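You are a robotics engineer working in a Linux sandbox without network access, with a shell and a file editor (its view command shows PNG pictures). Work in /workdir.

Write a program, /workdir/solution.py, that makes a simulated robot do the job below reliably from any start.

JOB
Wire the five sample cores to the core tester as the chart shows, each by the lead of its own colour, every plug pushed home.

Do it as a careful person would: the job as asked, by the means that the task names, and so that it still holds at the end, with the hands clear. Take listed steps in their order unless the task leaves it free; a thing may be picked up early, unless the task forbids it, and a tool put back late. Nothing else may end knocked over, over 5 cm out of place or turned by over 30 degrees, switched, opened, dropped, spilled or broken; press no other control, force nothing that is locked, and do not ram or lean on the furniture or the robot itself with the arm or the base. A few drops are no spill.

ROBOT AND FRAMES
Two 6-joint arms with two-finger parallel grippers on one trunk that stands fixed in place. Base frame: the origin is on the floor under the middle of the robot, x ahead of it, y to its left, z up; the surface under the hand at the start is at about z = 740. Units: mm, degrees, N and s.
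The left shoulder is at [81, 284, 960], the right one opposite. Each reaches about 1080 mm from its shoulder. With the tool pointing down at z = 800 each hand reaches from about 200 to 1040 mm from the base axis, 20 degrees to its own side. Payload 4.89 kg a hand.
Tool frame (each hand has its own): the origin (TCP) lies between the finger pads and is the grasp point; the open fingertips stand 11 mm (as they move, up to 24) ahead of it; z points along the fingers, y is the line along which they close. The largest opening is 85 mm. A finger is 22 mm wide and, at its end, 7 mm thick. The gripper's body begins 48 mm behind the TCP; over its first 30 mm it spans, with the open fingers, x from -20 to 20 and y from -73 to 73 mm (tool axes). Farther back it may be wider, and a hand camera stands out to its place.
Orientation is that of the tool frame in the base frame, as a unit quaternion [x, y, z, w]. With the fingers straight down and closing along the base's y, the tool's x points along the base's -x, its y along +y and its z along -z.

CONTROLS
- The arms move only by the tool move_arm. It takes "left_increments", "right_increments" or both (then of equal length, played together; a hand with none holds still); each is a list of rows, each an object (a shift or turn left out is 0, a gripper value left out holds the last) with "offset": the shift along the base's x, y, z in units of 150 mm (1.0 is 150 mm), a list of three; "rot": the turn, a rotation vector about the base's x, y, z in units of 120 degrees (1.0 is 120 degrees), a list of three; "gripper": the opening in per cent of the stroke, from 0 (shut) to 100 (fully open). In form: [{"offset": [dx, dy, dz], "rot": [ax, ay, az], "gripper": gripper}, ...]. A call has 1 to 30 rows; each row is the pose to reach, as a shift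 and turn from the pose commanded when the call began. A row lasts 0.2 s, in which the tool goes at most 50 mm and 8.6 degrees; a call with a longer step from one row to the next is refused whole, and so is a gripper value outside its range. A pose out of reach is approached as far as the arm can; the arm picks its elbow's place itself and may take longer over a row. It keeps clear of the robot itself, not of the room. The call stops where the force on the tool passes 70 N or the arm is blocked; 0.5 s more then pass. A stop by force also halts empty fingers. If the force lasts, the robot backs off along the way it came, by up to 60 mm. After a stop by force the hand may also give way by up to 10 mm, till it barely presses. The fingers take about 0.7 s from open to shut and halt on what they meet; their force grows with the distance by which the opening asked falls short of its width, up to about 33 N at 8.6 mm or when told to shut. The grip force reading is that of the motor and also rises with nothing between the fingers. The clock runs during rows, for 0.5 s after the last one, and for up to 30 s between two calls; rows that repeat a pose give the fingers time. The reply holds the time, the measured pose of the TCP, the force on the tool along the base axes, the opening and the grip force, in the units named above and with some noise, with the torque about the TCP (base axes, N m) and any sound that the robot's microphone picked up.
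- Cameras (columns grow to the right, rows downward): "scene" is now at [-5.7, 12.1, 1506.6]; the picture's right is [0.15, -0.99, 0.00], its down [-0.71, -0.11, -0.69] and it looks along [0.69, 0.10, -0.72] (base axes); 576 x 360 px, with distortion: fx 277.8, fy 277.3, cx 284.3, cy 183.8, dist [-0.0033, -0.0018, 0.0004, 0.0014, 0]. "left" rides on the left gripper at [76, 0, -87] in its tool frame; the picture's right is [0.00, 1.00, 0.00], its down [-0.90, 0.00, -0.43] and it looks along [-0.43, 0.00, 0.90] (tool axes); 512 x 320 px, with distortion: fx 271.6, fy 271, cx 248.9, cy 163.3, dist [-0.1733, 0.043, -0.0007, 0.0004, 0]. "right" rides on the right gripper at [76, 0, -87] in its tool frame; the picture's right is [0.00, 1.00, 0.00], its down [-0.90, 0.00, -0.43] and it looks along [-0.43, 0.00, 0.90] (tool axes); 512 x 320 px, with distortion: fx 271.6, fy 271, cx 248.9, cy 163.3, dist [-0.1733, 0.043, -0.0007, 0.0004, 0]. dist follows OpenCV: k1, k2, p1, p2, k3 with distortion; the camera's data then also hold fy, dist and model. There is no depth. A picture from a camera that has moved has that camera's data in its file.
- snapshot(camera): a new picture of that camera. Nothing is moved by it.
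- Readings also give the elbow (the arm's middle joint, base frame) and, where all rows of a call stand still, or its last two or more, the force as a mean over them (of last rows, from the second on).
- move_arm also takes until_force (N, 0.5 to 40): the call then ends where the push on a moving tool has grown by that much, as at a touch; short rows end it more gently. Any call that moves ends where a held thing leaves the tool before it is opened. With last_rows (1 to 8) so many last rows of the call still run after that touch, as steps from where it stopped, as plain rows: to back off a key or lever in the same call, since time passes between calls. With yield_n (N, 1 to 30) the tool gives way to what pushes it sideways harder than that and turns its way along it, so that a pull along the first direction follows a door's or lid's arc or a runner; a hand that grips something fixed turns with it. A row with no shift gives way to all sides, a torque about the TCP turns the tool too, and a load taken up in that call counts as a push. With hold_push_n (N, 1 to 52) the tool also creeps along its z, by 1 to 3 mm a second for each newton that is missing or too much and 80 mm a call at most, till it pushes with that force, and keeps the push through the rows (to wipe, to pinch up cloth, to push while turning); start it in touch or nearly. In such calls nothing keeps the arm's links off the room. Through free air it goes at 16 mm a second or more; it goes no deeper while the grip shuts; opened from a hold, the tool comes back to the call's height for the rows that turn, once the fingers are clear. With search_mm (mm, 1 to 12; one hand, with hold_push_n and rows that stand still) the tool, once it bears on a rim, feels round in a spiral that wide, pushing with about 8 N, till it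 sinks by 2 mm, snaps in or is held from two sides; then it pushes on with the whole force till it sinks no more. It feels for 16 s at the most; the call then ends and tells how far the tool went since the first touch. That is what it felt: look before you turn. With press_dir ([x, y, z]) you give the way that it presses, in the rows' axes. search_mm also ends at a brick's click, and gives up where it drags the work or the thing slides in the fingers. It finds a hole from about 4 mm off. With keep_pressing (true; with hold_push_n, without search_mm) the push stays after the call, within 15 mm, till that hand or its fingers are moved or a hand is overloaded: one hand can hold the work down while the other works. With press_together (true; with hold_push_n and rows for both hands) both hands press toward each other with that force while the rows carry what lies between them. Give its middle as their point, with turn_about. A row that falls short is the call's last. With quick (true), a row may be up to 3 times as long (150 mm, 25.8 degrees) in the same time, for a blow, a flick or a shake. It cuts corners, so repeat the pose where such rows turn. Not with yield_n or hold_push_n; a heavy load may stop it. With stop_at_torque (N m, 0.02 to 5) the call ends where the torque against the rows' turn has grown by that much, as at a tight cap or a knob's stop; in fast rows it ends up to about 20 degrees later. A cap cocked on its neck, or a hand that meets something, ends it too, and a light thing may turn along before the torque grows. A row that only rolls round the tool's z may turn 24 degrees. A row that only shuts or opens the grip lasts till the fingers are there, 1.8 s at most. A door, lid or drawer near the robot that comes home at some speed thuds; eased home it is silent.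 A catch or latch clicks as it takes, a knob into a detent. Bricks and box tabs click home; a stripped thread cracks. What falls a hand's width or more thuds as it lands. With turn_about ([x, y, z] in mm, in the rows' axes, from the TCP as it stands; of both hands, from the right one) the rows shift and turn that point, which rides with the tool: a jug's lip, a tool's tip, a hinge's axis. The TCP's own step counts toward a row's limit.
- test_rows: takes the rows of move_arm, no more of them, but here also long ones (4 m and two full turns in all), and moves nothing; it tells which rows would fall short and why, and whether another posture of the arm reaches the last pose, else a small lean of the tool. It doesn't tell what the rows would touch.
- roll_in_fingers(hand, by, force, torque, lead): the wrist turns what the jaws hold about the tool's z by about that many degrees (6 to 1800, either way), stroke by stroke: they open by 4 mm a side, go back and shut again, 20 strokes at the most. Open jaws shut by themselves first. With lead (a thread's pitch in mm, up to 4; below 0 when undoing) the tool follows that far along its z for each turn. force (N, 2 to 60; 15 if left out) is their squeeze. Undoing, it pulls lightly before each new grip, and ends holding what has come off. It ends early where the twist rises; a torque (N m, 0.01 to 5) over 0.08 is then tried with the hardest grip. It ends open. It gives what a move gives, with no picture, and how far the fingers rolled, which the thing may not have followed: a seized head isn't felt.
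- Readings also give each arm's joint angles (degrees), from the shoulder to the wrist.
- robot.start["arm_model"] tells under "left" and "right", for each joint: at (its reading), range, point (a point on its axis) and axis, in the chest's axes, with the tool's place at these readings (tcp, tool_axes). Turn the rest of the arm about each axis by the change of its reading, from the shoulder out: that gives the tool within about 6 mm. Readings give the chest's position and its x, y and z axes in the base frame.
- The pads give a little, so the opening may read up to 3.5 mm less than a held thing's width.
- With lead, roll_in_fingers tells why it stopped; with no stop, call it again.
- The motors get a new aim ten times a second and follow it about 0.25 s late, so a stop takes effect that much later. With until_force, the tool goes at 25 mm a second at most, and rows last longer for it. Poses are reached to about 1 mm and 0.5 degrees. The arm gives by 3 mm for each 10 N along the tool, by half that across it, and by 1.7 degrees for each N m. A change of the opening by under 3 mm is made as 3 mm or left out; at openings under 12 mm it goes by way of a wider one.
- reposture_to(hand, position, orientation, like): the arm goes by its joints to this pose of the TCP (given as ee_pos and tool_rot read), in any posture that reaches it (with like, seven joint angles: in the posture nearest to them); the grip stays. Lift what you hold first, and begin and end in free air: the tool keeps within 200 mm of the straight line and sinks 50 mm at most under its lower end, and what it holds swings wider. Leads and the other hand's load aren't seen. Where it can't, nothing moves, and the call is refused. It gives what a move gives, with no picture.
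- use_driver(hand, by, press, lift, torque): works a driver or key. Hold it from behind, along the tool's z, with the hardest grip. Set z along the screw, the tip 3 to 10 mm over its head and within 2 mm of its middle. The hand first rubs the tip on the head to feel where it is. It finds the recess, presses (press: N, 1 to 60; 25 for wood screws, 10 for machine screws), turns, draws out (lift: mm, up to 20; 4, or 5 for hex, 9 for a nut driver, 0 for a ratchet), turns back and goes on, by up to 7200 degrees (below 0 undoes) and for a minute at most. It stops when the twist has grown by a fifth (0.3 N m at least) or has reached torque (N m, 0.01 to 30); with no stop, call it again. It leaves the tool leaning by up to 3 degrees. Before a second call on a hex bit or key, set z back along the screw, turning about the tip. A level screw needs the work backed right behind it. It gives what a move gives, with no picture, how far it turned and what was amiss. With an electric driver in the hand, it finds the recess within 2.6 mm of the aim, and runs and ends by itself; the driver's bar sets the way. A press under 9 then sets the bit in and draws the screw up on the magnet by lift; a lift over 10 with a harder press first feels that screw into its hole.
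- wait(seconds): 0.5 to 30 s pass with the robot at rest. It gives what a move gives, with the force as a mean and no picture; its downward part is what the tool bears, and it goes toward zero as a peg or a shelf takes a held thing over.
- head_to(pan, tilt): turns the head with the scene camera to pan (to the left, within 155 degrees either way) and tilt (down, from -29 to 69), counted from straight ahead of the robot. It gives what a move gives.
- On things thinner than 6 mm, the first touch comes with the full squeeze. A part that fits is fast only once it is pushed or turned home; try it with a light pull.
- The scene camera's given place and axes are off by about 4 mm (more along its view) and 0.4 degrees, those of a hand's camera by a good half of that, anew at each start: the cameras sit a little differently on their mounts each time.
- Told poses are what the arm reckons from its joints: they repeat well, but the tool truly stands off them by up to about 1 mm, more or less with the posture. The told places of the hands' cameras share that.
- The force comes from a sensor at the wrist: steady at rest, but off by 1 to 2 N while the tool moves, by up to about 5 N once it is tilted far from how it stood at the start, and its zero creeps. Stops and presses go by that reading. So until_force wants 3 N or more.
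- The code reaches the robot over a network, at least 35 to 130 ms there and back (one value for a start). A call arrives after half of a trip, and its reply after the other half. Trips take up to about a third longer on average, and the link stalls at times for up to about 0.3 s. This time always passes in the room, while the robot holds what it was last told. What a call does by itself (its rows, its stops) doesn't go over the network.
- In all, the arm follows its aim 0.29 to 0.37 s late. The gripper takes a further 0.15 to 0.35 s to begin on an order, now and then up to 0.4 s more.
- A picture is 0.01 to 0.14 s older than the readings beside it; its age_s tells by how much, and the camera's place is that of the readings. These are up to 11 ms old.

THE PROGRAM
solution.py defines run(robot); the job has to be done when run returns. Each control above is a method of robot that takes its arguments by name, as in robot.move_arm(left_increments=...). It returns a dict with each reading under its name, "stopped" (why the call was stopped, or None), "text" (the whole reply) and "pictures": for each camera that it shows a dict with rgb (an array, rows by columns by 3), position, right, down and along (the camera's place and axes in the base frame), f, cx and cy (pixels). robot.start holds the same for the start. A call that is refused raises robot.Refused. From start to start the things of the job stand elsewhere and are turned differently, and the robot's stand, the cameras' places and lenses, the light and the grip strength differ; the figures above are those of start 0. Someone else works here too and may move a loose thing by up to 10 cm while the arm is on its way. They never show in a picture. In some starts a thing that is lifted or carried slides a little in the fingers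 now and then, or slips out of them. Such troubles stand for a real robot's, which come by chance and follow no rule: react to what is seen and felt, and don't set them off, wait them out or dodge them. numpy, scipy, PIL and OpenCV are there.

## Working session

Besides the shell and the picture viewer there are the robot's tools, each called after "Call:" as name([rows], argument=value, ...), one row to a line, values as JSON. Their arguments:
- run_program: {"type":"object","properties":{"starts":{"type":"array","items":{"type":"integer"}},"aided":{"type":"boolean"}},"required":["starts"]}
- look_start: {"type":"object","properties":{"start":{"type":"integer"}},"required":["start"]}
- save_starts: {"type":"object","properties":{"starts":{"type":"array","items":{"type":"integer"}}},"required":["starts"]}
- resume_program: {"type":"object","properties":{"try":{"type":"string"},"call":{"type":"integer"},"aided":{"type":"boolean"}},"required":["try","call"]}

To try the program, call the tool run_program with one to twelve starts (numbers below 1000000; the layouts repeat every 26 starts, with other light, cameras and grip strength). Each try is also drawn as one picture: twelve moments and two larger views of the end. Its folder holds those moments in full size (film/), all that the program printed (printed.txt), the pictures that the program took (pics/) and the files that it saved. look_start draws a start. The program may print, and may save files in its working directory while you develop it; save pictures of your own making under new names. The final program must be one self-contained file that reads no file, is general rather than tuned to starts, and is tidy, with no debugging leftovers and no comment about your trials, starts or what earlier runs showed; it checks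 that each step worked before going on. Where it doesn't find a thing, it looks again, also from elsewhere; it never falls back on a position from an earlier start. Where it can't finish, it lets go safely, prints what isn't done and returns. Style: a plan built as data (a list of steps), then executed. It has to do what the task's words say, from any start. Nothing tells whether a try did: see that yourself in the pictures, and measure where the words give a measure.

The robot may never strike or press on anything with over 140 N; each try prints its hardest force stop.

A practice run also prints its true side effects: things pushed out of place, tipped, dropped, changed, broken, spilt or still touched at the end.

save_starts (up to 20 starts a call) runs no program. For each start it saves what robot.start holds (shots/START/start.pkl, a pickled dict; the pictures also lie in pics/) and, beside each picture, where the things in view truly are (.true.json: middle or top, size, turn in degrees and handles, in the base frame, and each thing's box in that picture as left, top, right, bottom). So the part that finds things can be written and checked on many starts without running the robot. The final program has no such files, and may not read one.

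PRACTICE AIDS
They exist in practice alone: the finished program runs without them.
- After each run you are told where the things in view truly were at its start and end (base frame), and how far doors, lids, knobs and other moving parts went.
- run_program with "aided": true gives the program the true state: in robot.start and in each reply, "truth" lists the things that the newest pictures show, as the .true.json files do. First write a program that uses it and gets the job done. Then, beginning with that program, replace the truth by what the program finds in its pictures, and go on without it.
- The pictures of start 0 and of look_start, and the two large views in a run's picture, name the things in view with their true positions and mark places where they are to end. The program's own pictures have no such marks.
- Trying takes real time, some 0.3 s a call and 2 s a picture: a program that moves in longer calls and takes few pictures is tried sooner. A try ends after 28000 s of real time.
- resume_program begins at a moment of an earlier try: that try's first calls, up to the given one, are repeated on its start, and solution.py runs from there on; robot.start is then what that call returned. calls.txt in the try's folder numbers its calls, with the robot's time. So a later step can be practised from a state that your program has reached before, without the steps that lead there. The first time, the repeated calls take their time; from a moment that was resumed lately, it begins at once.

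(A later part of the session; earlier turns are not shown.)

```bash
cd /workdir; wc -l dev/parts/*.py; cat dev/parts/1_vision.py
```

```text
  452 dev/parts/1_vision.py
  139 dev/parts/3_motion.py
  247 dev/parts/4_plan.py
  364 dev/parts/5_job.py
 1202 total
"""Wire the five sample cores to the core tester, each by the lead of its own colour."""
from collections import namedtuple
from dataclasses import dataclass, replace
from itertools import combinations, permutations

import cv2
import numpy as np
from scipy.optimize import least_squares, linear_sum_assignment
from scipy.sparse import coo_matrix
from scipy.sparse.csgraph import dijkstra
from scipy.spatial.distance import cdist
from scipy.spatial.transform import Rotation

# The test chart: colour of the core and its lead -> tester channel (counted from the left).
CHART = {"brown": 1, "black": 2, "grey": 3, "blue": 4, "green": 5}
COLOURS = list(CHART)
HANDS = ("left", "right")
SIDE = {"left": 1, "right": -1}
POLARITY = {"left": -1, "right": 1}  # the sample's discs are darker than their panel, the tester's lighter
UP = np.array([0.0, 0.0, 1.0])

# Sizes in mm. Places along a plug count from its middle toward the pin.
TABLE = 740.0
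SOCKET_HEIGHT, SOCKET_PITCH, DISC_RADIUS = 45.0, 42.0, 11.0
BOX_HALF_WIDTH, BOX_DEPTH, BOX_HEIGHT = 112.0, 110.0, 112.0
PLUG_RADIUS, CABLE_RADIUS = 6.5, 2.0
PIN_TIP, BODY_FRONT, BODY_REAR, BOOT_END = 25.0, 10.0, -17.0, -27.0
LEAD_LENGTH = 516.0  # between the middles of its plugs
HOME = 11.3  # from a socket to the middle of a plug that is pushed home
LYING = TABLE + PLUG_RADIUS
CRUISE, OPEN, GRIP_OPENING = 900.0, 85.0, 22.0


# ---------------------------------------------------------------- geometry

def unit(v):
    return v / np.linalg.norm(v, axis=-1, keepdims=True)


def heading(yaw):
    a = np.radians(yaw)
    return np.stack([np.cos(a), np.sin(a), 0 * a], -1)


def yaw_of(v):
    return float(np.degrees(np.arctan2(v[1], v[0])))


def wrap(angle):
    return (angle + 180) % 360 - 180


def ramp(x, low, high):
    return np.clip((x - low) / (high - low), 0, 1)


def grid(*axes):
    return np.stack(np.meshgrid(*axes, indexing="ij"), -1).reshape(-1, len(axes))


def span(half, step):
    n = round(half / step)
    return np.arange(-n, n + 1) * float(step)


def fingertip(width):
    """How far the fingertips stand ahead of the TCP at an opening."""
    return np.sqrt(57.15 ** 2 - (width / 2 - 5.7) ** 2) - 33.25


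# ---------------------------------------------------------------- pictures

@dataclass
class View:
    """A picture with its camera; the columns of axes are right, down and along."""
    rgb: np.ndarray
    position: np.ndarray
    axes: np.ndarray
    matrix: np.ndarray
    dist: np.ndarray

    @staticmethod
    def of(pic):
        matrix = np.array([[pic["f"], 0, pic["cx"]], [0, pic.get("fy", pic["f"]), pic["cy"]], [0, 0, 1.0]])
        axes = np.stack([pic["right"], pic["down"], pic["along"]], 1).astype(float)
        return View(np.asarray(pic["rgb"], np.float32), np.asarray(pic["position"], float), axes, matrix,
                    np.asarray(pic.get("dist", np.zeros(5)), float))

    def shifted(self, error):
        """The view with the camera moved (mm) and turned (degrees) in its own axes."""
        turn = Rotation.from_rotvec(np.radians(error[3:6])).as_matrix()
        return replace(self, position=self.position + self.axes @ error[:3], axes=self.axes @ turn)

    def project(self, points):
        local = (points - self.position) @ self.axes
        depth = np.maximum(local[..., 2], 1.0)
        x, y = np.clip(local[..., 0] / depth, -2, 2), np.clip(local[..., 1] / depth, -2, 2)
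        k1, k2, p1, p2, k3 = self.dist
        r = x * x + y * y
        gain = 1 + r * (k1 + r * (k2 + r * k3))
        bent = np.stack([x * gain + 2 * p1 * x * y + p2 * (r + 2 * x * x),
                         y * gain + p1 * (r + 2 * y * y) + 2 * p2 * x * y], -1)
        return bent * self.matrix.diagonal()[:2] + self.matrix[:2, 2]

    def rays(self, pixels):
        flat = np.asarray(pixels, float).reshape(-1, 1, 2)
        xy = cv2.undistortPointsIter(flat, self.matrix, self.dist, None, None, (3, 20, 1e-8))[:, 0]
        return (np.c_[xy, np.ones(len(xy))] @ self.axes.T).reshape(np.shape(pixels)[:-1] + (3,))

    def on_plane(self, pixels, point, normal):
        rays = self.rays(pixels)
        return self.position + rays * (((point - self.position) @ normal) / (rays @ normal))[..., None]

    def holds(self, pixels, margin=2):
        size = np.array(self.rgb.shape[1::-1])
        return ((pixels > margin) & (pixels < size - 1 - margin)).all(-1)


def sample(image, pixels):
    """Bilinear samples of an image at an array of (column, row) places."""
    flat = np.asarray(pixels, np.float32).reshape(-1, 2)
    block = np.pad(flat, ((0, -len(flat) % 1024), (0, 0))).reshape(-1, 1024, 2)
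    values = cv2.remap(image, block, None, cv2.INTER_LINEAR, borderMode=cv2.BORDER_REPLICATE)
    return values.reshape((-1,) + image.shape[2:])[:len(flat)].reshape(np.shape(pixels)[:-1] + image.shape[2:])


def rising_edge(profiles, offsets):
    """Where each profile rises most steeply, and by how much."""
    rise = profiles[..., 4:] - profiles[..., :-4]
    peak = rise.max(-1)
    weight = np.maximum(rise - 0.6 * np.abs(peak[..., None]), 0) + 1e-6
    return (weight * offsets[2:-2]).sum(-1) / weight.sum(-1), peak


# ---------------------------------------------------------------- sockets and camera mounts

@dataclass
class Box:
    """A box by the middle of its row of sockets and the heading in which plugs go in."""
    middle: np.ndarray
    yaw: float

    @property
    def inward(self):
        return heading(self.yaw)

    @property
    def leftward(self):
        return heading(self.yaw + 90)

    def socket(self, index):
        return self.middle + np.multiply.outer((2 - np.asarray(index)) * SOCKET_PITCH, self.leftward)

    def rings(self, radii, count):
        """Points round the sockets, by socket, direction and radius."""
        a = np.linspace(0, 2 * np.pi, count, endpoint=False)[:, None]
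        outward = np.cos(a) * self.leftward + np.sin(a) * UP
        return self.socket(np.arange(5))[:, None, None] + outward[None, :, None] * radii[..., None]


def spot_box(view, polarity):
    """The best row of five discs that are lighter (+1) or darker (-1) than their panel, and its score of 5."""
    xs, ys = view.position[0] + np.arange(110, 400, 2.0), view.position[1] + span(340, 2)
    places = grid(xs, ys, [TABLE + SOCKET_HEIGHT]).reshape(len(xs), len(ys), 1, 3)
    a = np.radians(np.arange(15, 360, 30))
    ring = np.stack([0 * a, np.cos(a), np.sin(a)], -1)
    red = np.log(view.rgb[..., 0] + 12)
    outer = view.project(places + 14.5 * ring)
    contrast = polarity * (sample(red, view.project(places + 7 * ring)) - sample(red, outer))
    weakest = np.sort(contrast, -1)[..., :4].mean(-1)
    discs = (ramp(weakest, 0, 0.5 if polarity > 0 else 0.25) * view.holds(outer).all(-1)).astype(np.float32)
    best = (None, 0.0)
    for yaw in span(24, 2):
        dx, dy, _ = heading(yaw + 90) * SOCKET_PITCH / 2
        row = sum(cv2.warpAffine(discs, np.array([[1, 0, k * dy], [0, 1, k * dx]]), discs.shape[::-1])
                  for k in range(-2, 3))
        row = cv2.GaussianBlur(row, (0, 0), 1)
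        at = np.unravel_index(row.argmax(), row.shape)
        if row[at] > best[1]:
            best = (Box(places[at][0], yaw), float(row[at]))
    return best


def disc_rims(view, box, polarity, reach):
    """Pixels on the rims of the socket discs, and the socket that each belongs to."""
    radii = DISC_RADIUS + span(reach, 0.25)
    pixels = view.project(box.rings(radii, 24))
    red = sample(view.rgb[..., 0].copy(), pixels)
    radius, _ = rising_edge(-polarity * red, radii)
    clear = (polarity * np.log((red[..., 0] + 12) / (red[..., -1] + 12)) > 0.08) & view.holds(pixels).all(-1)
    return view.project(box.rings(radius[..., None], 24))[:, :, 0][clear], np.nonzero(clear)[0]


def pad_edges(camera, width):
    """Points on the finger pads' edges (tool frame), their pixels, and picture normals toward the lighter side."""
    inner, tip = width / 2, fingertip(width) - 0.9
    lines = [((11, inner + 2, tip), (11, inner + 6, tip), 6, (0, 0, 1)),
             ((-11, inner + 0.4, tip - 8), (-11, inner + 0.4, tip - 33), 8, (0, -1, 0)),
             ((11, inner + 7.1, tip - 16), (11, inner + 7.1, tip - 34), 7, (0, -1, 0)),
             ((11, inner + 1.9, tip - 4), (11, inner + 1.9, tip - 34), 9, (0, 1, 0))]
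    rows = np.array([np.array([point, unit(np.subtract(end, start)), lighter]) * [1, side, 1]
                     for side in (-1, 1) for start, end, count, lighter in lines
                     for point in np.linspace(start, end, count)])
    points = rows[:, 0]
    pixels = camera.project(points)
    along = unit(camera.project(points + 0.1 * rows[:, 1]) - pixels)
    lighter = camera.project(points + 0.1 * rows[:, 2]) - pixels
    return points, pixels, unit(lighter - along * (lighter * along).sum(1, keepdims=True))


def measure_pads(pad_views, error, reach):
    """The pad edges as they appear in (view in the tool frame, opening) pairs."""
    models = [(view, view.rgb.mean(2), *pad_edges(view.shifted(error), width)) for view, width in pad_views]
    shifts = grid(span(reach, 1), span(reach, 1))[:, None]
    match = sum(np.clip(np.log((sample(grey, pixels + shifts + 1.2 * normals) + 12)
                               / (sample(grey, pixels + shifts - 1.2 * normals) + 12)), -0.2, 0.4).sum(1)
                for _, grey, _, pixels, normals in models)
    offsets, found = span(3, 0.25), []
    for view, grey, points, pixels, normals in models:
        pixels = pixels + shifts[match.argmax()]
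        at, rise = rising_edge(sample(grey, pixels[:, None] + offsets[:, None] * normals[:, None]), offsets)
        found.append((view, points[rise > 4], (pixels + at[:, None] * normals)[rise > 4], normals[rise > 4]))
    return found


def calibrate(pad_views, box_views, box, polarity):
    """Fit a hand camera's mounting error and a box's place to the pad edges and the disc rims together.

    Returns the error, the box and the share of the rim points that agree.
    """
    def misfit(state):
        error, model = state[:6], Box(state[6:9], state[9])
        parts = [error[:3] / 2.5, error[3:] / 0.3, (state[10:] - DISC_RADIUS) / 0.3,
                 [(state[8] - TABLE - SOCKET_HEIGHT) / 3]]
        parts += [((view.shifted(error).project(points) - pixels) * normals).sum(1)
                  for view, points, pixels, normals in pads]
        for view, pixels, index in rims:
            hits = view.shifted(error).on_plane(pixels, model.middle, model.inward)
            parts.append(np.linalg.norm(hits - model.socket(index), axis=1) - state[10:][index])
        return np.concatenate(parts)

    state = np.r_[np.zeros(6), box.middle, box.yaw, [DISC_RADIUS] * 5]
    for pad_reach, rim_reach, count in ((16, 0, 0), (1, 6, 1), (0, 5, None), (0, 2.5, None), (0, 2, None)):
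        pads = measure_pads(pad_views, state[:6], pad_reach)
        rims = [(view, *disc_rims(view.shifted(state[:6]), Box(state[6:9], state[9]), polarity, rim_reach))
                for view in box_views[:count]]
        rims = [rim for rim in rims if len(rim[2])]
        state = least_squares(misfit, state, loss="soft_l1", f_scale=0.4, max_nfev=25).x
    points = sum(len(index) for _, _, index in rims)
    agreeing = (np.abs(misfit(state)[-points:]) < 0.6).sum() if points else 0
    return state[:6], Box(state[6:9], state[9]), agreeing / (120 * len(box_views))


# Logarithmic colour against a light ground: lightness, red over green, blue over green.
TINTS = {"brown": (-0.8, 0.35, -0.15), "black": (-1.2, 0.0, 0.08), "grey": (-0.38, -0.03, 0.07),
         "blue": (-0.65, -0.4, 0.7), "green": (-0.7, -0.78, -0.44)}


def tint(rgb, ground):
    d = np.log(rgb + 8) - np.log(ground + 8)
    return d.mean(-1), d[..., 0] - d[..., 1], d[..., 2] - d[..., 1]


def core_sockets(view, box):
    """Which socket of the sample block has which colour."""
    rings = np.median(sample(view.rgb, view.project(box.rings(np.array([7.0, 14.5]), 24))), axis=1)
    seen = np.stack(tint(rings[:, 0], rings[:, 1]), -1)
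    cost = ((np.array([TINTS[c] for c in COLOURS])[:, None] - seen) ** 2).sum(-1)
    return {COLOURS[c]: int(s) for c, s in zip(*linear_sum_assignment(cost))}


# ---------------------------------------------------------------- plugs on the bench

@dataclass
class Plug:
    colour: str
    middle: np.ndarray
    axis: np.ndarray
    score: float = 0.0

    def at(self, along):
        return self.middle + np.multiply.outer(along, self.axis)


def bench_mask(view, boxes):
    """The pixels that look at the bench: above the fingers in the picture, and not at a box."""
    height, width = view.rgb.shape[:2]
    mask = np.ones((height, width), np.uint8)
    mask[int(0.585 * height):] = 0
    for box in boxes:
        steps = grid(np.linspace(0, BOX_DEPTH, 8), np.linspace(-1, 1, 16) * BOX_HALF_WIDTH, [0, 40, 80, BOX_HEIGHT])
        corners = box.middle - SOCKET_HEIGHT * UP + steps @ np.array([box.inward, box.leftward, UP])
        pixels = view.project(corners).reshape(8, 16, 4, 2)
        ahead = (((corners - view.position) @ view.axes[:, 2]) > 20).reshape(8, 16, 4)
        for i, j in grid(range(7), range(15)):
            cell = pixels[i:i + 2, j:j + 2][ahead[i:i + 2, j:j + 2]]
            if len(cell) > 2:
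                cv2.fillConvexPoly(mask, cv2.convexHull(np.round(cell).astype(np.int32)), 0)
    return mask > 0


def colour_maps(view, mask, scale):
    """For each lead colour, how much each pixel of a white-balanced view looks like it; scale is in pixels per mm."""
    rgb = cv2.GaussianBlur(view.rgb, (0, 0), max(0.6, 0.5 * scale))
    window = np.ones((int(18 * scale) * 2 + 1,) * 2, np.uint8)
    ground = cv2.erode(np.where(mask, cv2.dilate(rgb.mean(2) * mask, window), np.float32(255)), window)
    light, red, blue = tint(rgb, ground[..., None])
    on_bench = cv2.blur(((red - blue > 0.12) & mask).astype(np.float32), window.shape) < 0.55
    maps = {"green": ramp(-(red + blue) / 2, 0.15, 0.4), "blue": ramp(blue - red / 2, 0.25, 0.6),
            "brown": ramp(red - blue / 2, 0.12, 0.3) * ramp(-light, 0.05, 0.25) * on_bench}
    neutral = 1 - np.max(list(maps.values()), axis=0)
    fringe = cv2.dilate(np.maximum(maps["blue"], maps["green"]), np.ones((3, 3), np.uint8))
    maps["black"] = ramp(-light, 0.55, 0.85) * neutral * on_bench
    maps["grey"] = ramp(blue - red, 0.04, 0.11) * ramp(blue - red, 0.4, 0.25) * ramp(-light, 0.8, 0.6) * (1 - fringe)
    return {colour: (image * mask).astype(np.float32) for colour, image in maps.items()}


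def plug_pattern():
    """Rows of (along, across, cap, weight); cap is the part that stretches along the axis in a slanting view."""
    def rim(place, radius, sign):
        return [(place, radius * np.sin(a), sign * radius * np.cos(a)) for a in np.radians([-50, -25, 0, 25, 50])]

    def sides(places, radius):
        return [(s, side * radius, 0) for s in places for side in (-1, 1)]

    body = np.linspace(BODY_REAR + 1.5, BODY_FRONT - 1.5, 10)
    front_in = [(s - 1.3, t * 0.8, c) for s, t, c in rim(BODY_FRONT, PLUG_RADIUS, 1)]
    front_out = [(s + 1.3, t, c) for s, t, c in rim(BODY_FRONT, PLUG_RADIUS, 1) if abs(t) > 1]
    groups = [(sides(body, 5.2) + sides(body, 2), 0.5), (sides(body, 8) + sides(body, 9.5), -0.5),
              (front_in, 0.2), (front_out + sides([15, 18], 4.5), -0.2),
              (sides([-21, -24], 1.8) + sides([-28, -32, -36], 0.6), 0.3),
              (sides([-23, -26, -30], 6) + sides([-34], 5), -0.3)]
    return np.array([(*point, weight / len(points)) for points, weight in groups for point in points])


PLUG_PATTERN = plug_pattern()


def pattern_pixels(view, middles, axes, pattern):
    """Where pattern rows (along, across, cap) fall in the picture, for each pose of a plug."""
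    sight = unit(middles - view.position)
    across = np.cross(axes, sight)
    sine = np.linalg.norm(across, axis=1, keepdims=True)
    slant = np.abs((axes * sight).sum(1, keepdims=True)) / sine
    along = pattern[:, 0] + slant * pattern[:, 2]
    return view.project(middles[:, None] + along[..., None] * axes[:, None]
                        + pattern[:, 1, None] * (across / sine)[:, None])


def fit_lying_plug(view, image, colour, place):
    """The pose of a plug lying near a place that best matches a colour map."""
    state = np.array([place[0], place[1], 0.0])
    for steps in (grid(span(10, 2.5), span(10, 2.5), np.arange(0, 360, 12)),
                  grid(span(3, 1), span(3, 1), span(9, 3)), grid(span(1.2, 0.3), span(1.2, 0.3), span(3, 1))):
        poses = state + steps
        middles = np.c_[poses[:, :2], np.full(len(poses), LYING)]
        scores = sample(image, pattern_pixels(view, middles, heading(poses[:, 2]), PLUG_PATTERN)) @ PLUG_PATTERN[:, 3]
        state = poses[scores.argmax()]
    weights = np.maximum(scores - scores.max() + 0.02, 0)
    x, y, yaw = weights @ poses / weights.sum()
    return Plug(colour, np.array([x, y, LYING]), heading(yaw), float(scores.max()))


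class Sight:
    """A picture of the bench, sorted by lead colour."""

    def __init__(self, view, boxes):
        centre = view.on_plane(view.matrix[:2, 2] * [1, 0.7], LYING * UP, UP)
        self.view, self.scale = view, view.matrix[0, 0] / np.linalg.norm(centre - view.position)
        self.mask = bench_mask(view, boxes)
        self.maps = colour_maps(view, self.mask, self.scale)

    def shows(self, points):
        pixels = self.view.project(points)
        return self.view.holds(pixels) & (sample(self.mask.astype(np.float32), pixels) > 0.9)

    def likeness(self, colour, points):
        return sample(self.maps[colour], self.view.project(points))

    def plugs(self, colour):
        """The plugs of a colour that lie on the bench, best first."""
        fine, coarse = (cv2.GaussianBlur(self.maps[colour], (0, 0), size * self.scale) for size in (4, 12))
        bulk, found = fine - coarse, []
        for _ in range(8):
            _, peak, _, pixel = cv2.minMaxLoc(bulk)
            if peak < 0.28:
                break
            cv2.circle(bulk, pixel, int(18 * self.scale), 0, -1)
            plug = fit_lying_plug(self.view, self.maps[colour], colour, self.view.on_plane(pixel, LYING * UP, UP))
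            if plug.score > 0.55 and self.shows(plug.at([BODY_FRONT + 5, BOOT_END])).all():
                found.append(plug)
        return distinct(found)


def distinct(plugs):
    """The plugs, best first, without those that lie where a better one does."""
    kept = []
    for plug in sorted(plugs, key=lambda p: -p.score):
        if all(np.linalg.norm(plug.middle - other.middle) > (25 if other.colour == plug.colour else 11)
               for other in kept):
            kept.append(plug)
    return kept


class Survey:
    """What lies on the bench, as maps seen from above and as plugs and cables."""
    CELL = 2.0

    def __init__(self, sights, front, loose_ends):
        """front is the middle of the boxes' faces; loose_ends tells for each colour how many plugs to look for."""
        self.corner = front * [1, 1, 0] + [-330, -620, TABLE + CABLE_RADIUS]
        self.cells = self.corner + self.CELL * grid(np.arange(200), np.arange(620), [0]).reshape(200, 620, 3)
        nearness = np.array([s.shows(self.cells) / np.linalg.norm(self.cells - s.view.position, axis=-1)
                             for s in sights])
        self.maps = {colour: np.take_along_axis(np.array([s.likeness(colour, self.cells) for s in sights]),
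                                                nearness.argmax(0)[None], 0)[0] * nearness.any(0)
                     for colour in COLOURS}
        plugs = distinct([plug for colour in COLOURS if loose_ends[colour] for s in sights for plug in s.plugs(colour)])
        self.plugs = {colour: [p for p in plugs if p.colour == colour and p.score > 0.62][:loose_ends[colour]]
                      for colour in COLOURS}
        self.cables = {colour: self.trace(*pair) for colour, pair in self.plugs.items() if len(pair) == 2}

    def index(self, points):
        steps = np.round((points - self.corner)[..., :2] / self.CELL).astype(int)
        return tuple(np.moveaxis(np.clip(steps, 0, np.array(self.cells.shape[:2]) - 1), -1, 0))

    def trace(self, first, second):
        """The points of the cable between two plugs: the way that keeps best to their colour."""
        toll = (1 + 15 * (1 - self.maps[first.colour]) ** 2).ravel()
        ids = np.arange(toll.size).reshape(self.cells.shape[:2])
        links = [(ids[1:], ids[:-1], 1), (ids[:, 1:], ids[:, :-1], 1),
                 (ids[1:, 1:], ids[:-1, :-1], 1.41), (ids[1:, :-1], ids[:-1, 1:], 1.41)]
        a, b, length = np.hstack([[a.ravel(), b.ravel(), np.full(a.size, length)] for a, b, length in links])
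        a, b = a.astype(int), b.astype(int)
        start, end = (ids[self.index(plug.at(BOOT_END))] for plug in (first, second))
        graph = coo_matrix((length * (toll[a] + toll[b]), (a, b)), (toll.size, toll.size))
        before = dijkstra(graph, directed=False, indices=start, return_predecessors=True)[1]
        way = [end]
        while way[-1] != start:
            way.append(before[way[-1]])
        return self.cells.reshape(-1, 3)[way]

    def lies_on(self, upper, lower):
        """How sure it is, from 0 to 1, that one cable crosses over another: the lower one shows a gap there."""
        if upper not in self.cables or lower not in self.cables:
            return 0.0
        near = cdist(self.cables[upper], self.cables[lower]) < 3
        if not near.any():
            return 0.0
        gaps = [(1 - self.maps[colour][self.index(self.cables[colour][near.any(axis)])]).max()
                for colour, axis in ((upper, 1), (lower, 0))]
        return float(ramp(gaps[1] - gaps[0], -0.3, 0.3))
```

```bash
cd /workdir; cat dev/parts/3_motion.py dev/parts/4_plan.py
```

```text
# ---------------------------------------------------------------- the robot

class Setback(Exception):
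    """A step did not work out."""


@dataclass(frozen=True)
class Pose:
    """A pose of the TCP. Pitch tips the fingers forward along the yaw; roll turns about that heading."""
    position: np.ndarray
    yaw: float = 0.0
    pitch: float = 0.0
    roll: float = 0.0

    @property
    def axes(self):
        turn = Rotation.from_euler("ZXY", [self.yaw, self.roll, -self.pitch], degrees=True)
        return turn.as_matrix() * [-1, 1, -1]

    @property
    def angles(self):
        return np.array([self.yaw, self.pitch, self.roll])

    def local(self, points):
        return (points - self.position) @ self.axes

    def placed(self, points):
        return self.position + points @ self.axes.T

    def moved(self, shift):
        return replace(self, position=self.position + shift)

    def at_height(self, z):
        return self.moved((z - self.position[2]) * UP)

    def toward(self, other, share):
        return Pose(self.position + share * (other.position - self.position),
                    *(self.angles + share * (other.angles - self.angles)))


def pose_at(x, y, z, yaw=0.0, pitch=0.0):
    return Pose(np.array([x, y, z], float), yaw, pitch)


def wrist_yaw(hand, yaw):
    """A heading as an angle within the turn that this hand uses."""
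    return wrap(yaw - 45 * SIDE[hand]) + 45 * SIDE[hand]


def overreach(hand, pose):
    """By how much the upper arm and forearm would have to stretch beyond their ease to hold a pose."""
    tool = pose.axes[:, 2]
    wrist = pose.position - 242 * tool - [60, 420 * SIDE[hand], 960]
    bearing = yaw_of(wrist) + SIDE[hand] * np.degrees(np.arcsin(min(133 / np.hypot(*wrist[:2]), 1)))
    joint = wrist - 100 * unit(np.cross(tool, heading(bearing + 90)))
    return np.hypot(joint @ heading(bearing), joint[2]) - 810


def within_reach(hand, pose):
    """The pose, drawn toward the shoulder if need be, with its yaw in the wrist's range."""
    toward = unit((np.array([60, 290 * SIDE[hand], 0]) - pose.position) * [1, 1, 0])
    return replace(pose.moved(max(overreach(hand, pose), 0) * 1.1 * toward), yaw=wrist_yaw(hand, pose.yaw))


class Rig:
    """The two hands and their cameras."""

    def __init__(self, robot):
        self.robot, self.readings = robot, robot.start
        self.camera_error = {hand: np.zeros(6) for hand in HANDS}
        self.white = {hand: np.ones(3, np.float32) for hand in HANDS}
        self.height_error = {hand: 0.0 for hand in HANDS}
        self.mount = {hand: self.pose(hand).local(robot.start["pictures"][hand]["position"]) for hand in HANDS}

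    def pose(self, hand):
        axes = Rotation.from_quat(self.readings[hand + "_tool_rot"]).as_matrix() * [-1, 1, -1]
        yaw, roll, pitch = Rotation.from_matrix(axes).as_euler("ZXY", degrees=True)
        position = self.readings[hand + "_ee_pos"] - self.height_error[hand] * UP
        return Pose(position, wrist_yaw(hand, yaw), -pitch, roll)

    def width(self, hand):
        return self.readings[hand + "_width"]

    def force(self, hand):
        return np.array(self.readings[hand + "_ft_force"], float)

    def move(self, paths, opening=None, stride=40.0, rest=0, **options):
        """Take hands through their lists of poses together; returns why the robot stopped, or None."""
        ways = {hand: [self.pose(hand), *(within_reach(hand, pose) for pose in path)] for hand, path in paths.items()}
        rows = {hand: [] for hand in ways}
        for legs in zip(*(zip(way, way[1:]) for way in ways.values())):
            count = max(max(np.linalg.norm(b.position - a.position) / stride, np.abs(b.angles - a.angles).sum() / 8)
                        for a, b in legs)
            shares = np.linspace(0, 1, int(count) + 2)[1:]
            for hand, (a, b) in zip(ways, legs):
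                rows[hand] += [a.toward(b, share) for share in shares]
        rows = {hand: poses + poses[-1:] * rest for hand, poses in rows.items()}
        origins = {hand: way[0] for hand, way in ways.items()}
        for first in range(0, max(map(len, rows.values())), 30):
            parts = {hand: poses[first:first + 30] for hand, poses in rows.items()}
            self.readings = self.robot.move_arm(**options, **{
                hand + "_increments": [self.row(origins[hand], pose, opening) for pose in part]
                for hand, part in parts.items()})
            if self.readings["stopped"]:
                return self.readings["stopped"]
            origins = {hand: part[-1] for hand, part in parts.items()}
        return None

    @staticmethod
    def row(origin, pose, opening):
        turn = Rotation.from_matrix(pose.axes @ origin.axes.T).as_rotvec(degrees=True)
        row = {"offset": ((pose.position - origin.position) / 150).tolist(), "rot": (turn / 120).tolist()}
        return row if opening is None else {**row, "gripper": opening / 0.85}

    def travel(self, paths, **options):
        """A move through free air, which has to arrive."""
        stopped = self.move(paths, **options)
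        if stopped:
            raise Setback(stopped)
        for hand, path in paths.items():
            if np.linalg.norm(self.pose(hand).position - within_reach(hand, path[-1]).position) > 12:
                raise Setback(f"the {hand} hand fell short")

    def set_opening(self, hands, opening):
        self.move({hand: [self.pose(hand)] for hand in hands}, opening=opening, rest=4)

    def heard_snap(self):
        return any(line.startswith("heard") and "snap" in line for line in self.readings["text"].splitlines())

    def look(self, hand):
        view = View.of(self.robot.snapshot(camera=hand)["pictures"][hand])
        view = replace(view, rgb=view.rgb / self.white[hand], position=self.pose(hand).placed(self.mount[hand]))
        return view.shifted(self.camera_error[hand])

    def look_in_tool_frame(self, hand):
        view, pose = self.look(hand), self.pose(hand)
        return replace(view, position=pose.local(view.position), axes=pose.axes.T @ view.axes)


# ---------------------------------------------------------------- where a plug can be taken

HOVER = 60.0
PAD_HALF_WIDTH, PAD_THICKNESS, PAD_REAR = 11.0, 7.5, -19.0
FIRM_ROLL, MAX_ROLL = 8, 24


def gripper_outline():
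    """Points on the corners of the gripper and its camera, in the tool frame."""
    half = GRIP_OPENING / 2
    sections = [(11, half + 7.5, 23.6), (11, half + 7.5, 10), (12, half + 13, 8), (14, half + 15, -14),
                (14, half + 30, -16), (14, half + 33, -24), (20, 56, -48), (20, 66, -70), (20, 66, -80),
                (38, 40, -104), (38, 40, -160)]
    edge = np.vstack([np.linspace(a, b, 4) for a, b in zip(sections, sections[1:])])
    return np.vstack([edge * signs for signs in grid([-1, 1], [-1, 1], [1])]
                     + [grid([65, 100], [-15, 15], [-86, -118]), grid([-58], [-20, 20], [-85, -123])])


GRIPPER = gripper_outline()


@dataclass(frozen=True)
class Grip:
    """A plug in a hand: its middle in the tool frame, and the pitch of the tool at which it lies level."""
    colour: str
    middle: np.ndarray
    pitch: float

    def pose(self, middle, yaw, roll=0.0, dip=0.0):
        turned = Pose(np.zeros(3), yaw, self.pitch - dip, roll)
        return turned.moved(middle - turned.placed(self.middle))


def grasp_pose(plug, roll, pitch):
    """The pose in which the shut fingers hold a lying plug as low as the bench lets them."""
    lean = np.radians(abs(roll))
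    cover = (PLUG_RADIUS - 0.7 - (PLUG_RADIUS + PAD_THICKNESS) * np.sin(lean)) / np.cos(lean)
    corner = np.array([PAD_HALF_WIDTH, 0, fingertip(2 * PLUG_RADIUS)])
    middle = corner + pose_at(0, 0, 0, pitch=pitch).local(np.array([-PAD_REAR, 0, cover]))
    return Grip(plug.colour, middle, pitch).pose(plug.middle, yaw_of(plug.axis), roll)


def drawn_back(pose, distance):
    return pose.moved(-distance * pose.axes[:, 2])


def finger_room(plug, outline):
    """The gap between the fingers at a lying plug and an outline: rows of x, y and radius."""
    along, across = ((outline[:, :2] - plug.middle[:2]) @ np.array([plug.axis, np.cross(UP, plug.axis)])[:, :2].T).T
    gaps = np.maximum(np.abs(along - PAD_REAR - PAD_HALF_WIDTH) - PAD_HALF_WIDTH,
                      np.abs(across) - GRIP_OPENING / 2 - PAD_THICKNESS)
    return (gaps - outline[:, 2]).min(initial=100)


class Loop:
    """How a lead will lie once it is wired: half an ellipse from socket to socket."""

    def __init__(self, sockets):
        ends = [sockets[hand] + [BOOT_END - HOME, 0, 0] for hand in HANDS]
        self.centre, half_span = np.mean(ends, axis=0)[:2], abs(ends[0][1] - ends[1][1]) / 2
        depth = np.sqrt(max(2 * ((LEAD_LENGTH + 2 * BOOT_END) / np.pi) ** 2 - half_span ** 2, 900))
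        self.radii, self.apex = np.array([depth, half_span]), self.centre[0] - depth
        arc = self.centre + heading(np.linspace(90, 270, 90))[:, :2] * self.radii
        plugs = np.vstack([np.linspace(end, sockets[hand], 6)[:, :2] for hand, end in zip(HANDS, ends)])
        self.outline = np.vstack([np.c_[arc, np.full(len(arc), CABLE_RADIUS)], np.c_[plugs, np.full(12, PLUG_RADIUS)]])

    def encloses(self, plug):
        return np.linalg.norm(np.minimum(plug.middle[:2] - self.centre, [0, np.inf]) / self.radii) < 1

    def hinders(self, plug, margin=10):
        return self.encloses(plug) or finger_room(plug, self.outline) < margin


class Bench:
    """The two boxes, what is wired so far, and the places where a grasp has failed."""

    def __init__(self, boxes, cores):
        self.boxes = boxes
        self.front = np.mean([box.middle for box in boxes.values()], axis=0)
        self.sockets = {colour: {"left": boxes["left"].socket(cores[colour]), "right": boxes["right"].socket(channel - 1)}
                        for colour, channel in CHART.items()}
        self.loops = {colour: Loop(sockets) for colour, sockets in self.sockets.items()}
        self.seated = {colour: set() for colour in COLOURS}
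        self.pitches = {colour: self.pitch_for(colour) for colour in COLOURS}
        self.failed = []

    def pitch_for(self, colour):
        """The least pitch of the fingers on a lead's plugs with which both arms reach its sockets."""
        for pitch in range(6, 22, 2):
            homes = {hand: Plug(colour, self.sockets[colour][hand] - HOME * box.inward, box.inward)
                     for hand, box in self.boxes.items()}
            if all(overreach(hand, grasp_pose(plug, 0, pitch)) < 0 for hand, plug in homes.items()):
                break
        return pitch

    def grasp(self, plug, roll=0):
        return grasp_pose(plug, roll, self.pitches[plug.colour] if abs(roll) <= FIRM_ROLL else 2)

    @property
    def wired(self):
        return [colour for colour in COLOURS if len(self.seated[colour]) == 2]

    def clearance(self, pose):
        """The gap between the gripper and the boxes with their plugs."""
        points, gaps = pose.placed(GRIPPER), []
        for hand, box in self.boxes.items():
            blocks = [(box.middle, [-3, -BOX_HALF_WIDTH, -np.inf], [BOX_DEPTH, BOX_HALF_WIDTH, BOX_HEIGHT - SOCKET_HEIGHT])]
            blocks += [(self.sockets[colour][hand], [-45, -14, -np.inf], [0, 14, PLUG_RADIUS])
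                       for colour in COLOURS if hand in self.seated[colour]]
            for origin, low, high in blocks:
                local = (points - origin) @ np.array([box.inward, box.leftward, UP]).T
                gaps.append(np.maximum(low - local, local - high).max(1).min())
        return min(gaps)

    def roll_for(self, plug):
        """The least lean about a plug's axis with which the gripper passes the boxes, or None."""
        for roll in sorted(span(MAX_ROLL, 2), key=abs):
            pose = self.grasp(plug, roll)
            if min(self.clearance(pose), self.clearance(drawn_back(pose, HOVER))) > 1:
                return roll
        return None

    def slid_out(self, plug, roll):
        """The nearest place, the way that the hand leans, at which a plug can be gripped firmly, or None."""
        for distance in range(0, 60, 4):
            place = replace(plug, middle=plug.middle + distance * np.sign(roll) * np.cross(plug.axis, UP))
            if self.clearance(self.grasp(place, np.clip(roll, -FIRM_ROLL, FIRM_ROLL))) > 1:
                return place
        return None

    def can_take(self, plug):
        roll = self.roll_for(plug)
        return roll is not None and self.slid_out(plug, roll) is not None and self.failures_at(plug) < 3

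    def failures_at(self, plug):
        return sum(np.linalg.norm(plug.middle - other.middle) < 20 for other in self.failed if other.colour == plug.colour)

    def hand_for(self, plug):
        return "left" if plug.middle[1] - self.front[1] + 300 * plug.axis[1] > 0 else "right"


# ---------------------------------------------------------------- which lead comes next

class Planner:
    """Chooses the order of the leads, and how to move those whose plugs cannot be taken where they lie."""

    def __init__(self, bench, survey):
        self.bench, self.survey = bench, survey
        self.loose = [colour for colour in COLOURS if colour not in bench.wired]
        self.outlines = {colour: self.outline(colour) for colour in self.loose}
        costs = {(a, b): self.cost_before(a, b) for a, b in permutations(self.loose, 2)}
        self.order = min(permutations(self.loose), key=lambda order: sum(costs[pair] for pair in combinations(order, 2)))

    def outline(self, colour):
        parts = [(plug.at(np.linspace(BOOT_END + 6, BODY_FRONT, 8)), PLUG_RADIUS) for plug in self.survey.plugs[colour]]
        parts.append((self.survey.cables.get(colour, np.empty((0, 3))), CABLE_RADIUS))
        return np.vstack([np.c_[points[:, :2], np.full(len(points), radius)] for points, radius in parts])

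    def cost_before(self, first, later):
        """What speaks against wiring one lead before another."""
        plugs, loops = self.survey.plugs, self.bench.loops
        reach = max([plug.middle[0] for plug in plugs[later]], default=0)
        return (6 * self.survey.lies_on(later, first)
                + 2 * any(finger_room(plug, self.outlines[later]) < 1 for plug in plugs[first])
                + 2.5 * any(loops[first].hinders(plug) for plug in plugs[later])
                + 1.0 * ramp(reach - loops[first].apex, 0, 150) + 2 * ramp(reach - self.bench.front[0], -110, -60)
                + 1.5 * ramp(loops[first].apex - loops[later].apex, 0, 120)
                + 20 * bool(self.bench.seated[later]))

    def surroundings(self, colour):
        """The loops that will be there when it is a lead's turn, and the loose leads that will."""
        turn = self.order.index(colour)
        return ([self.bench.loops[other] for other in self.bench.wired + list(self.order[:turn])],
                [self.outlines[other] for other in self.order[turn + 1:]])

    def is_possible(self, colour):
        """Whether the hands can get at all the loose plugs of a lead at once."""
        plugs = self.survey.plugs[colour]
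        return (len(plugs) + len(self.bench.seated[colour]) == 2 and all(self.bench.can_take(plug) for plug in plugs)
                and all(abs(a.middle[1] - b.middle[1]) > 330 for a, b in combinations(plugs, 2)))

    def is_ready(self, colour):
        """Whether nothing will be in the way of a lead's plugs when it is its turn."""
        loops, outlines = self.surroundings(colour)
        return self.is_possible(colour) and not any(
            self.bench.failures_at(plug) or any(loop.hinders(plug) for loop in loops)
            or any(finger_room(plug, outline) < 1 for outline in outlines) for plug in self.survey.plugs[colour])

    def is_crowded(self, plug):
        return any(finger_room(plug, self.outlines[other]) < 1 for other in self.loose if other != plug.colour)

    def handle_cost(self, plug):
        """How hard it is to take a plug now, if only to drag it."""
        roll = self.bench.roll_for(plug)
        return (np.inf if roll is None else 1.5 * ramp(abs(roll), FIRM_ROLL, MAX_ROLL)
                + (3 if abs(roll) < 6 else 8) * self.is_crowded(plug)
                + 4 * any(self.bench.loops[other].hinders(plug, 5) for other in self.bench.wired)
                + 4 * self.bench.failures_at(plug))

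    def place_cost(self, plug):
        """How bad a place is for a plug to lie in until its turn."""
        loops, _ = self.surroundings(plug.colour)
        turn, (ahead, aside, _) = self.order.index(plug.colour), plug.middle - self.bench.front
        gap = self.bench.clearance(self.bench.grasp(plug))
        return (ramp(-gap, -8, 5) + 6 * ramp(-gap, 18, 36)
                + sum((2 if i < turn else 6) * ramp(-finger_room(plug, self.outlines[other]), -9, -1)
                      for i, other in enumerate(self.order) if i != turn)
                + sum(6 * max(loop.encloses(plug), ramp(-finger_room(plug, loop.outline), -25, -10)) for loop in loops)
                + 6 * self.bench.failures_at(plug) + 8 * ramp(-ahead, 260, 300) + 8 * ramp(abs(aside), 470, 560))

    def best_place(self, handle, other):
        """The cost of the best place to drag a plug to, and that place. The other plug follows unless it is seated."""
        anchored = bool(self.bench.seated[handle.colour])
        apart = min(np.linalg.norm(handle.middle - other.middle), LEAD_LENGTH)
        places = (self.bench.front + grid(np.arange(-280, -30, 12), span(520, 13), [0])) * [1, 1, 0] + LYING * UP
        options = []
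        for middle in places:
            way = (middle - other.middle) * [1, 1, 0]
            length, travel = np.linalg.norm(way), np.linalg.norm(middle - handle.middle)
            pull = max(0, length - max(apart, LEAD_LENGTH - 15))
            if travel < 15 or not (300 < length < LEAD_LENGTH - 50 if anchored else length > LEAD_LENGTH - 25 and pull < 220):
                continue
            place = Plug(handle.colour, middle, unit(way))
            cost = self.place_cost(place) + travel / 100
            if not anchored:
                follower = Plug(other.colour, other.middle + pull * place.axis, unit(other.axis - pull / 40 * place.axis))
                cost += self.place_cost(follower) + 5 * ramp(-abs(way[1]) / length, -0.9, -0.7)
            options.append((cost, place))
        return min(options, key=lambda option: option[0], default=(np.inf, None))

    def partner(self, plug):
        """The other plug of a lead: seated, seen, or else guessed from where the cable heads."""
        for hand in self.bench.seated[plug.colour]:
            return Plug(plug.colour, self.bench.sockets[plug.colour][hand], self.bench.boxes[hand].inward)
        others = [other for other in self.survey.plugs[plug.colour] if other is not plug]
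        return others[0] if others else Plug(plug.colour, plug.at(-LEAD_LENGTH), -plug.axis)

    def best_drag(self, colour):
        """The plug by which to drag a lead and where to put it, or None."""
        options = []
        for plug in self.survey.plugs[colour]:
            cost, place = self.best_place(plug, self.partner(plug))
            options.append((cost + self.handle_cost(plug), plug, place))
        cost, plug, place = min(options, key=lambda option: option[0], default=(np.inf, None, None))
        return (plug, place) if np.isfinite(cost) else None
```

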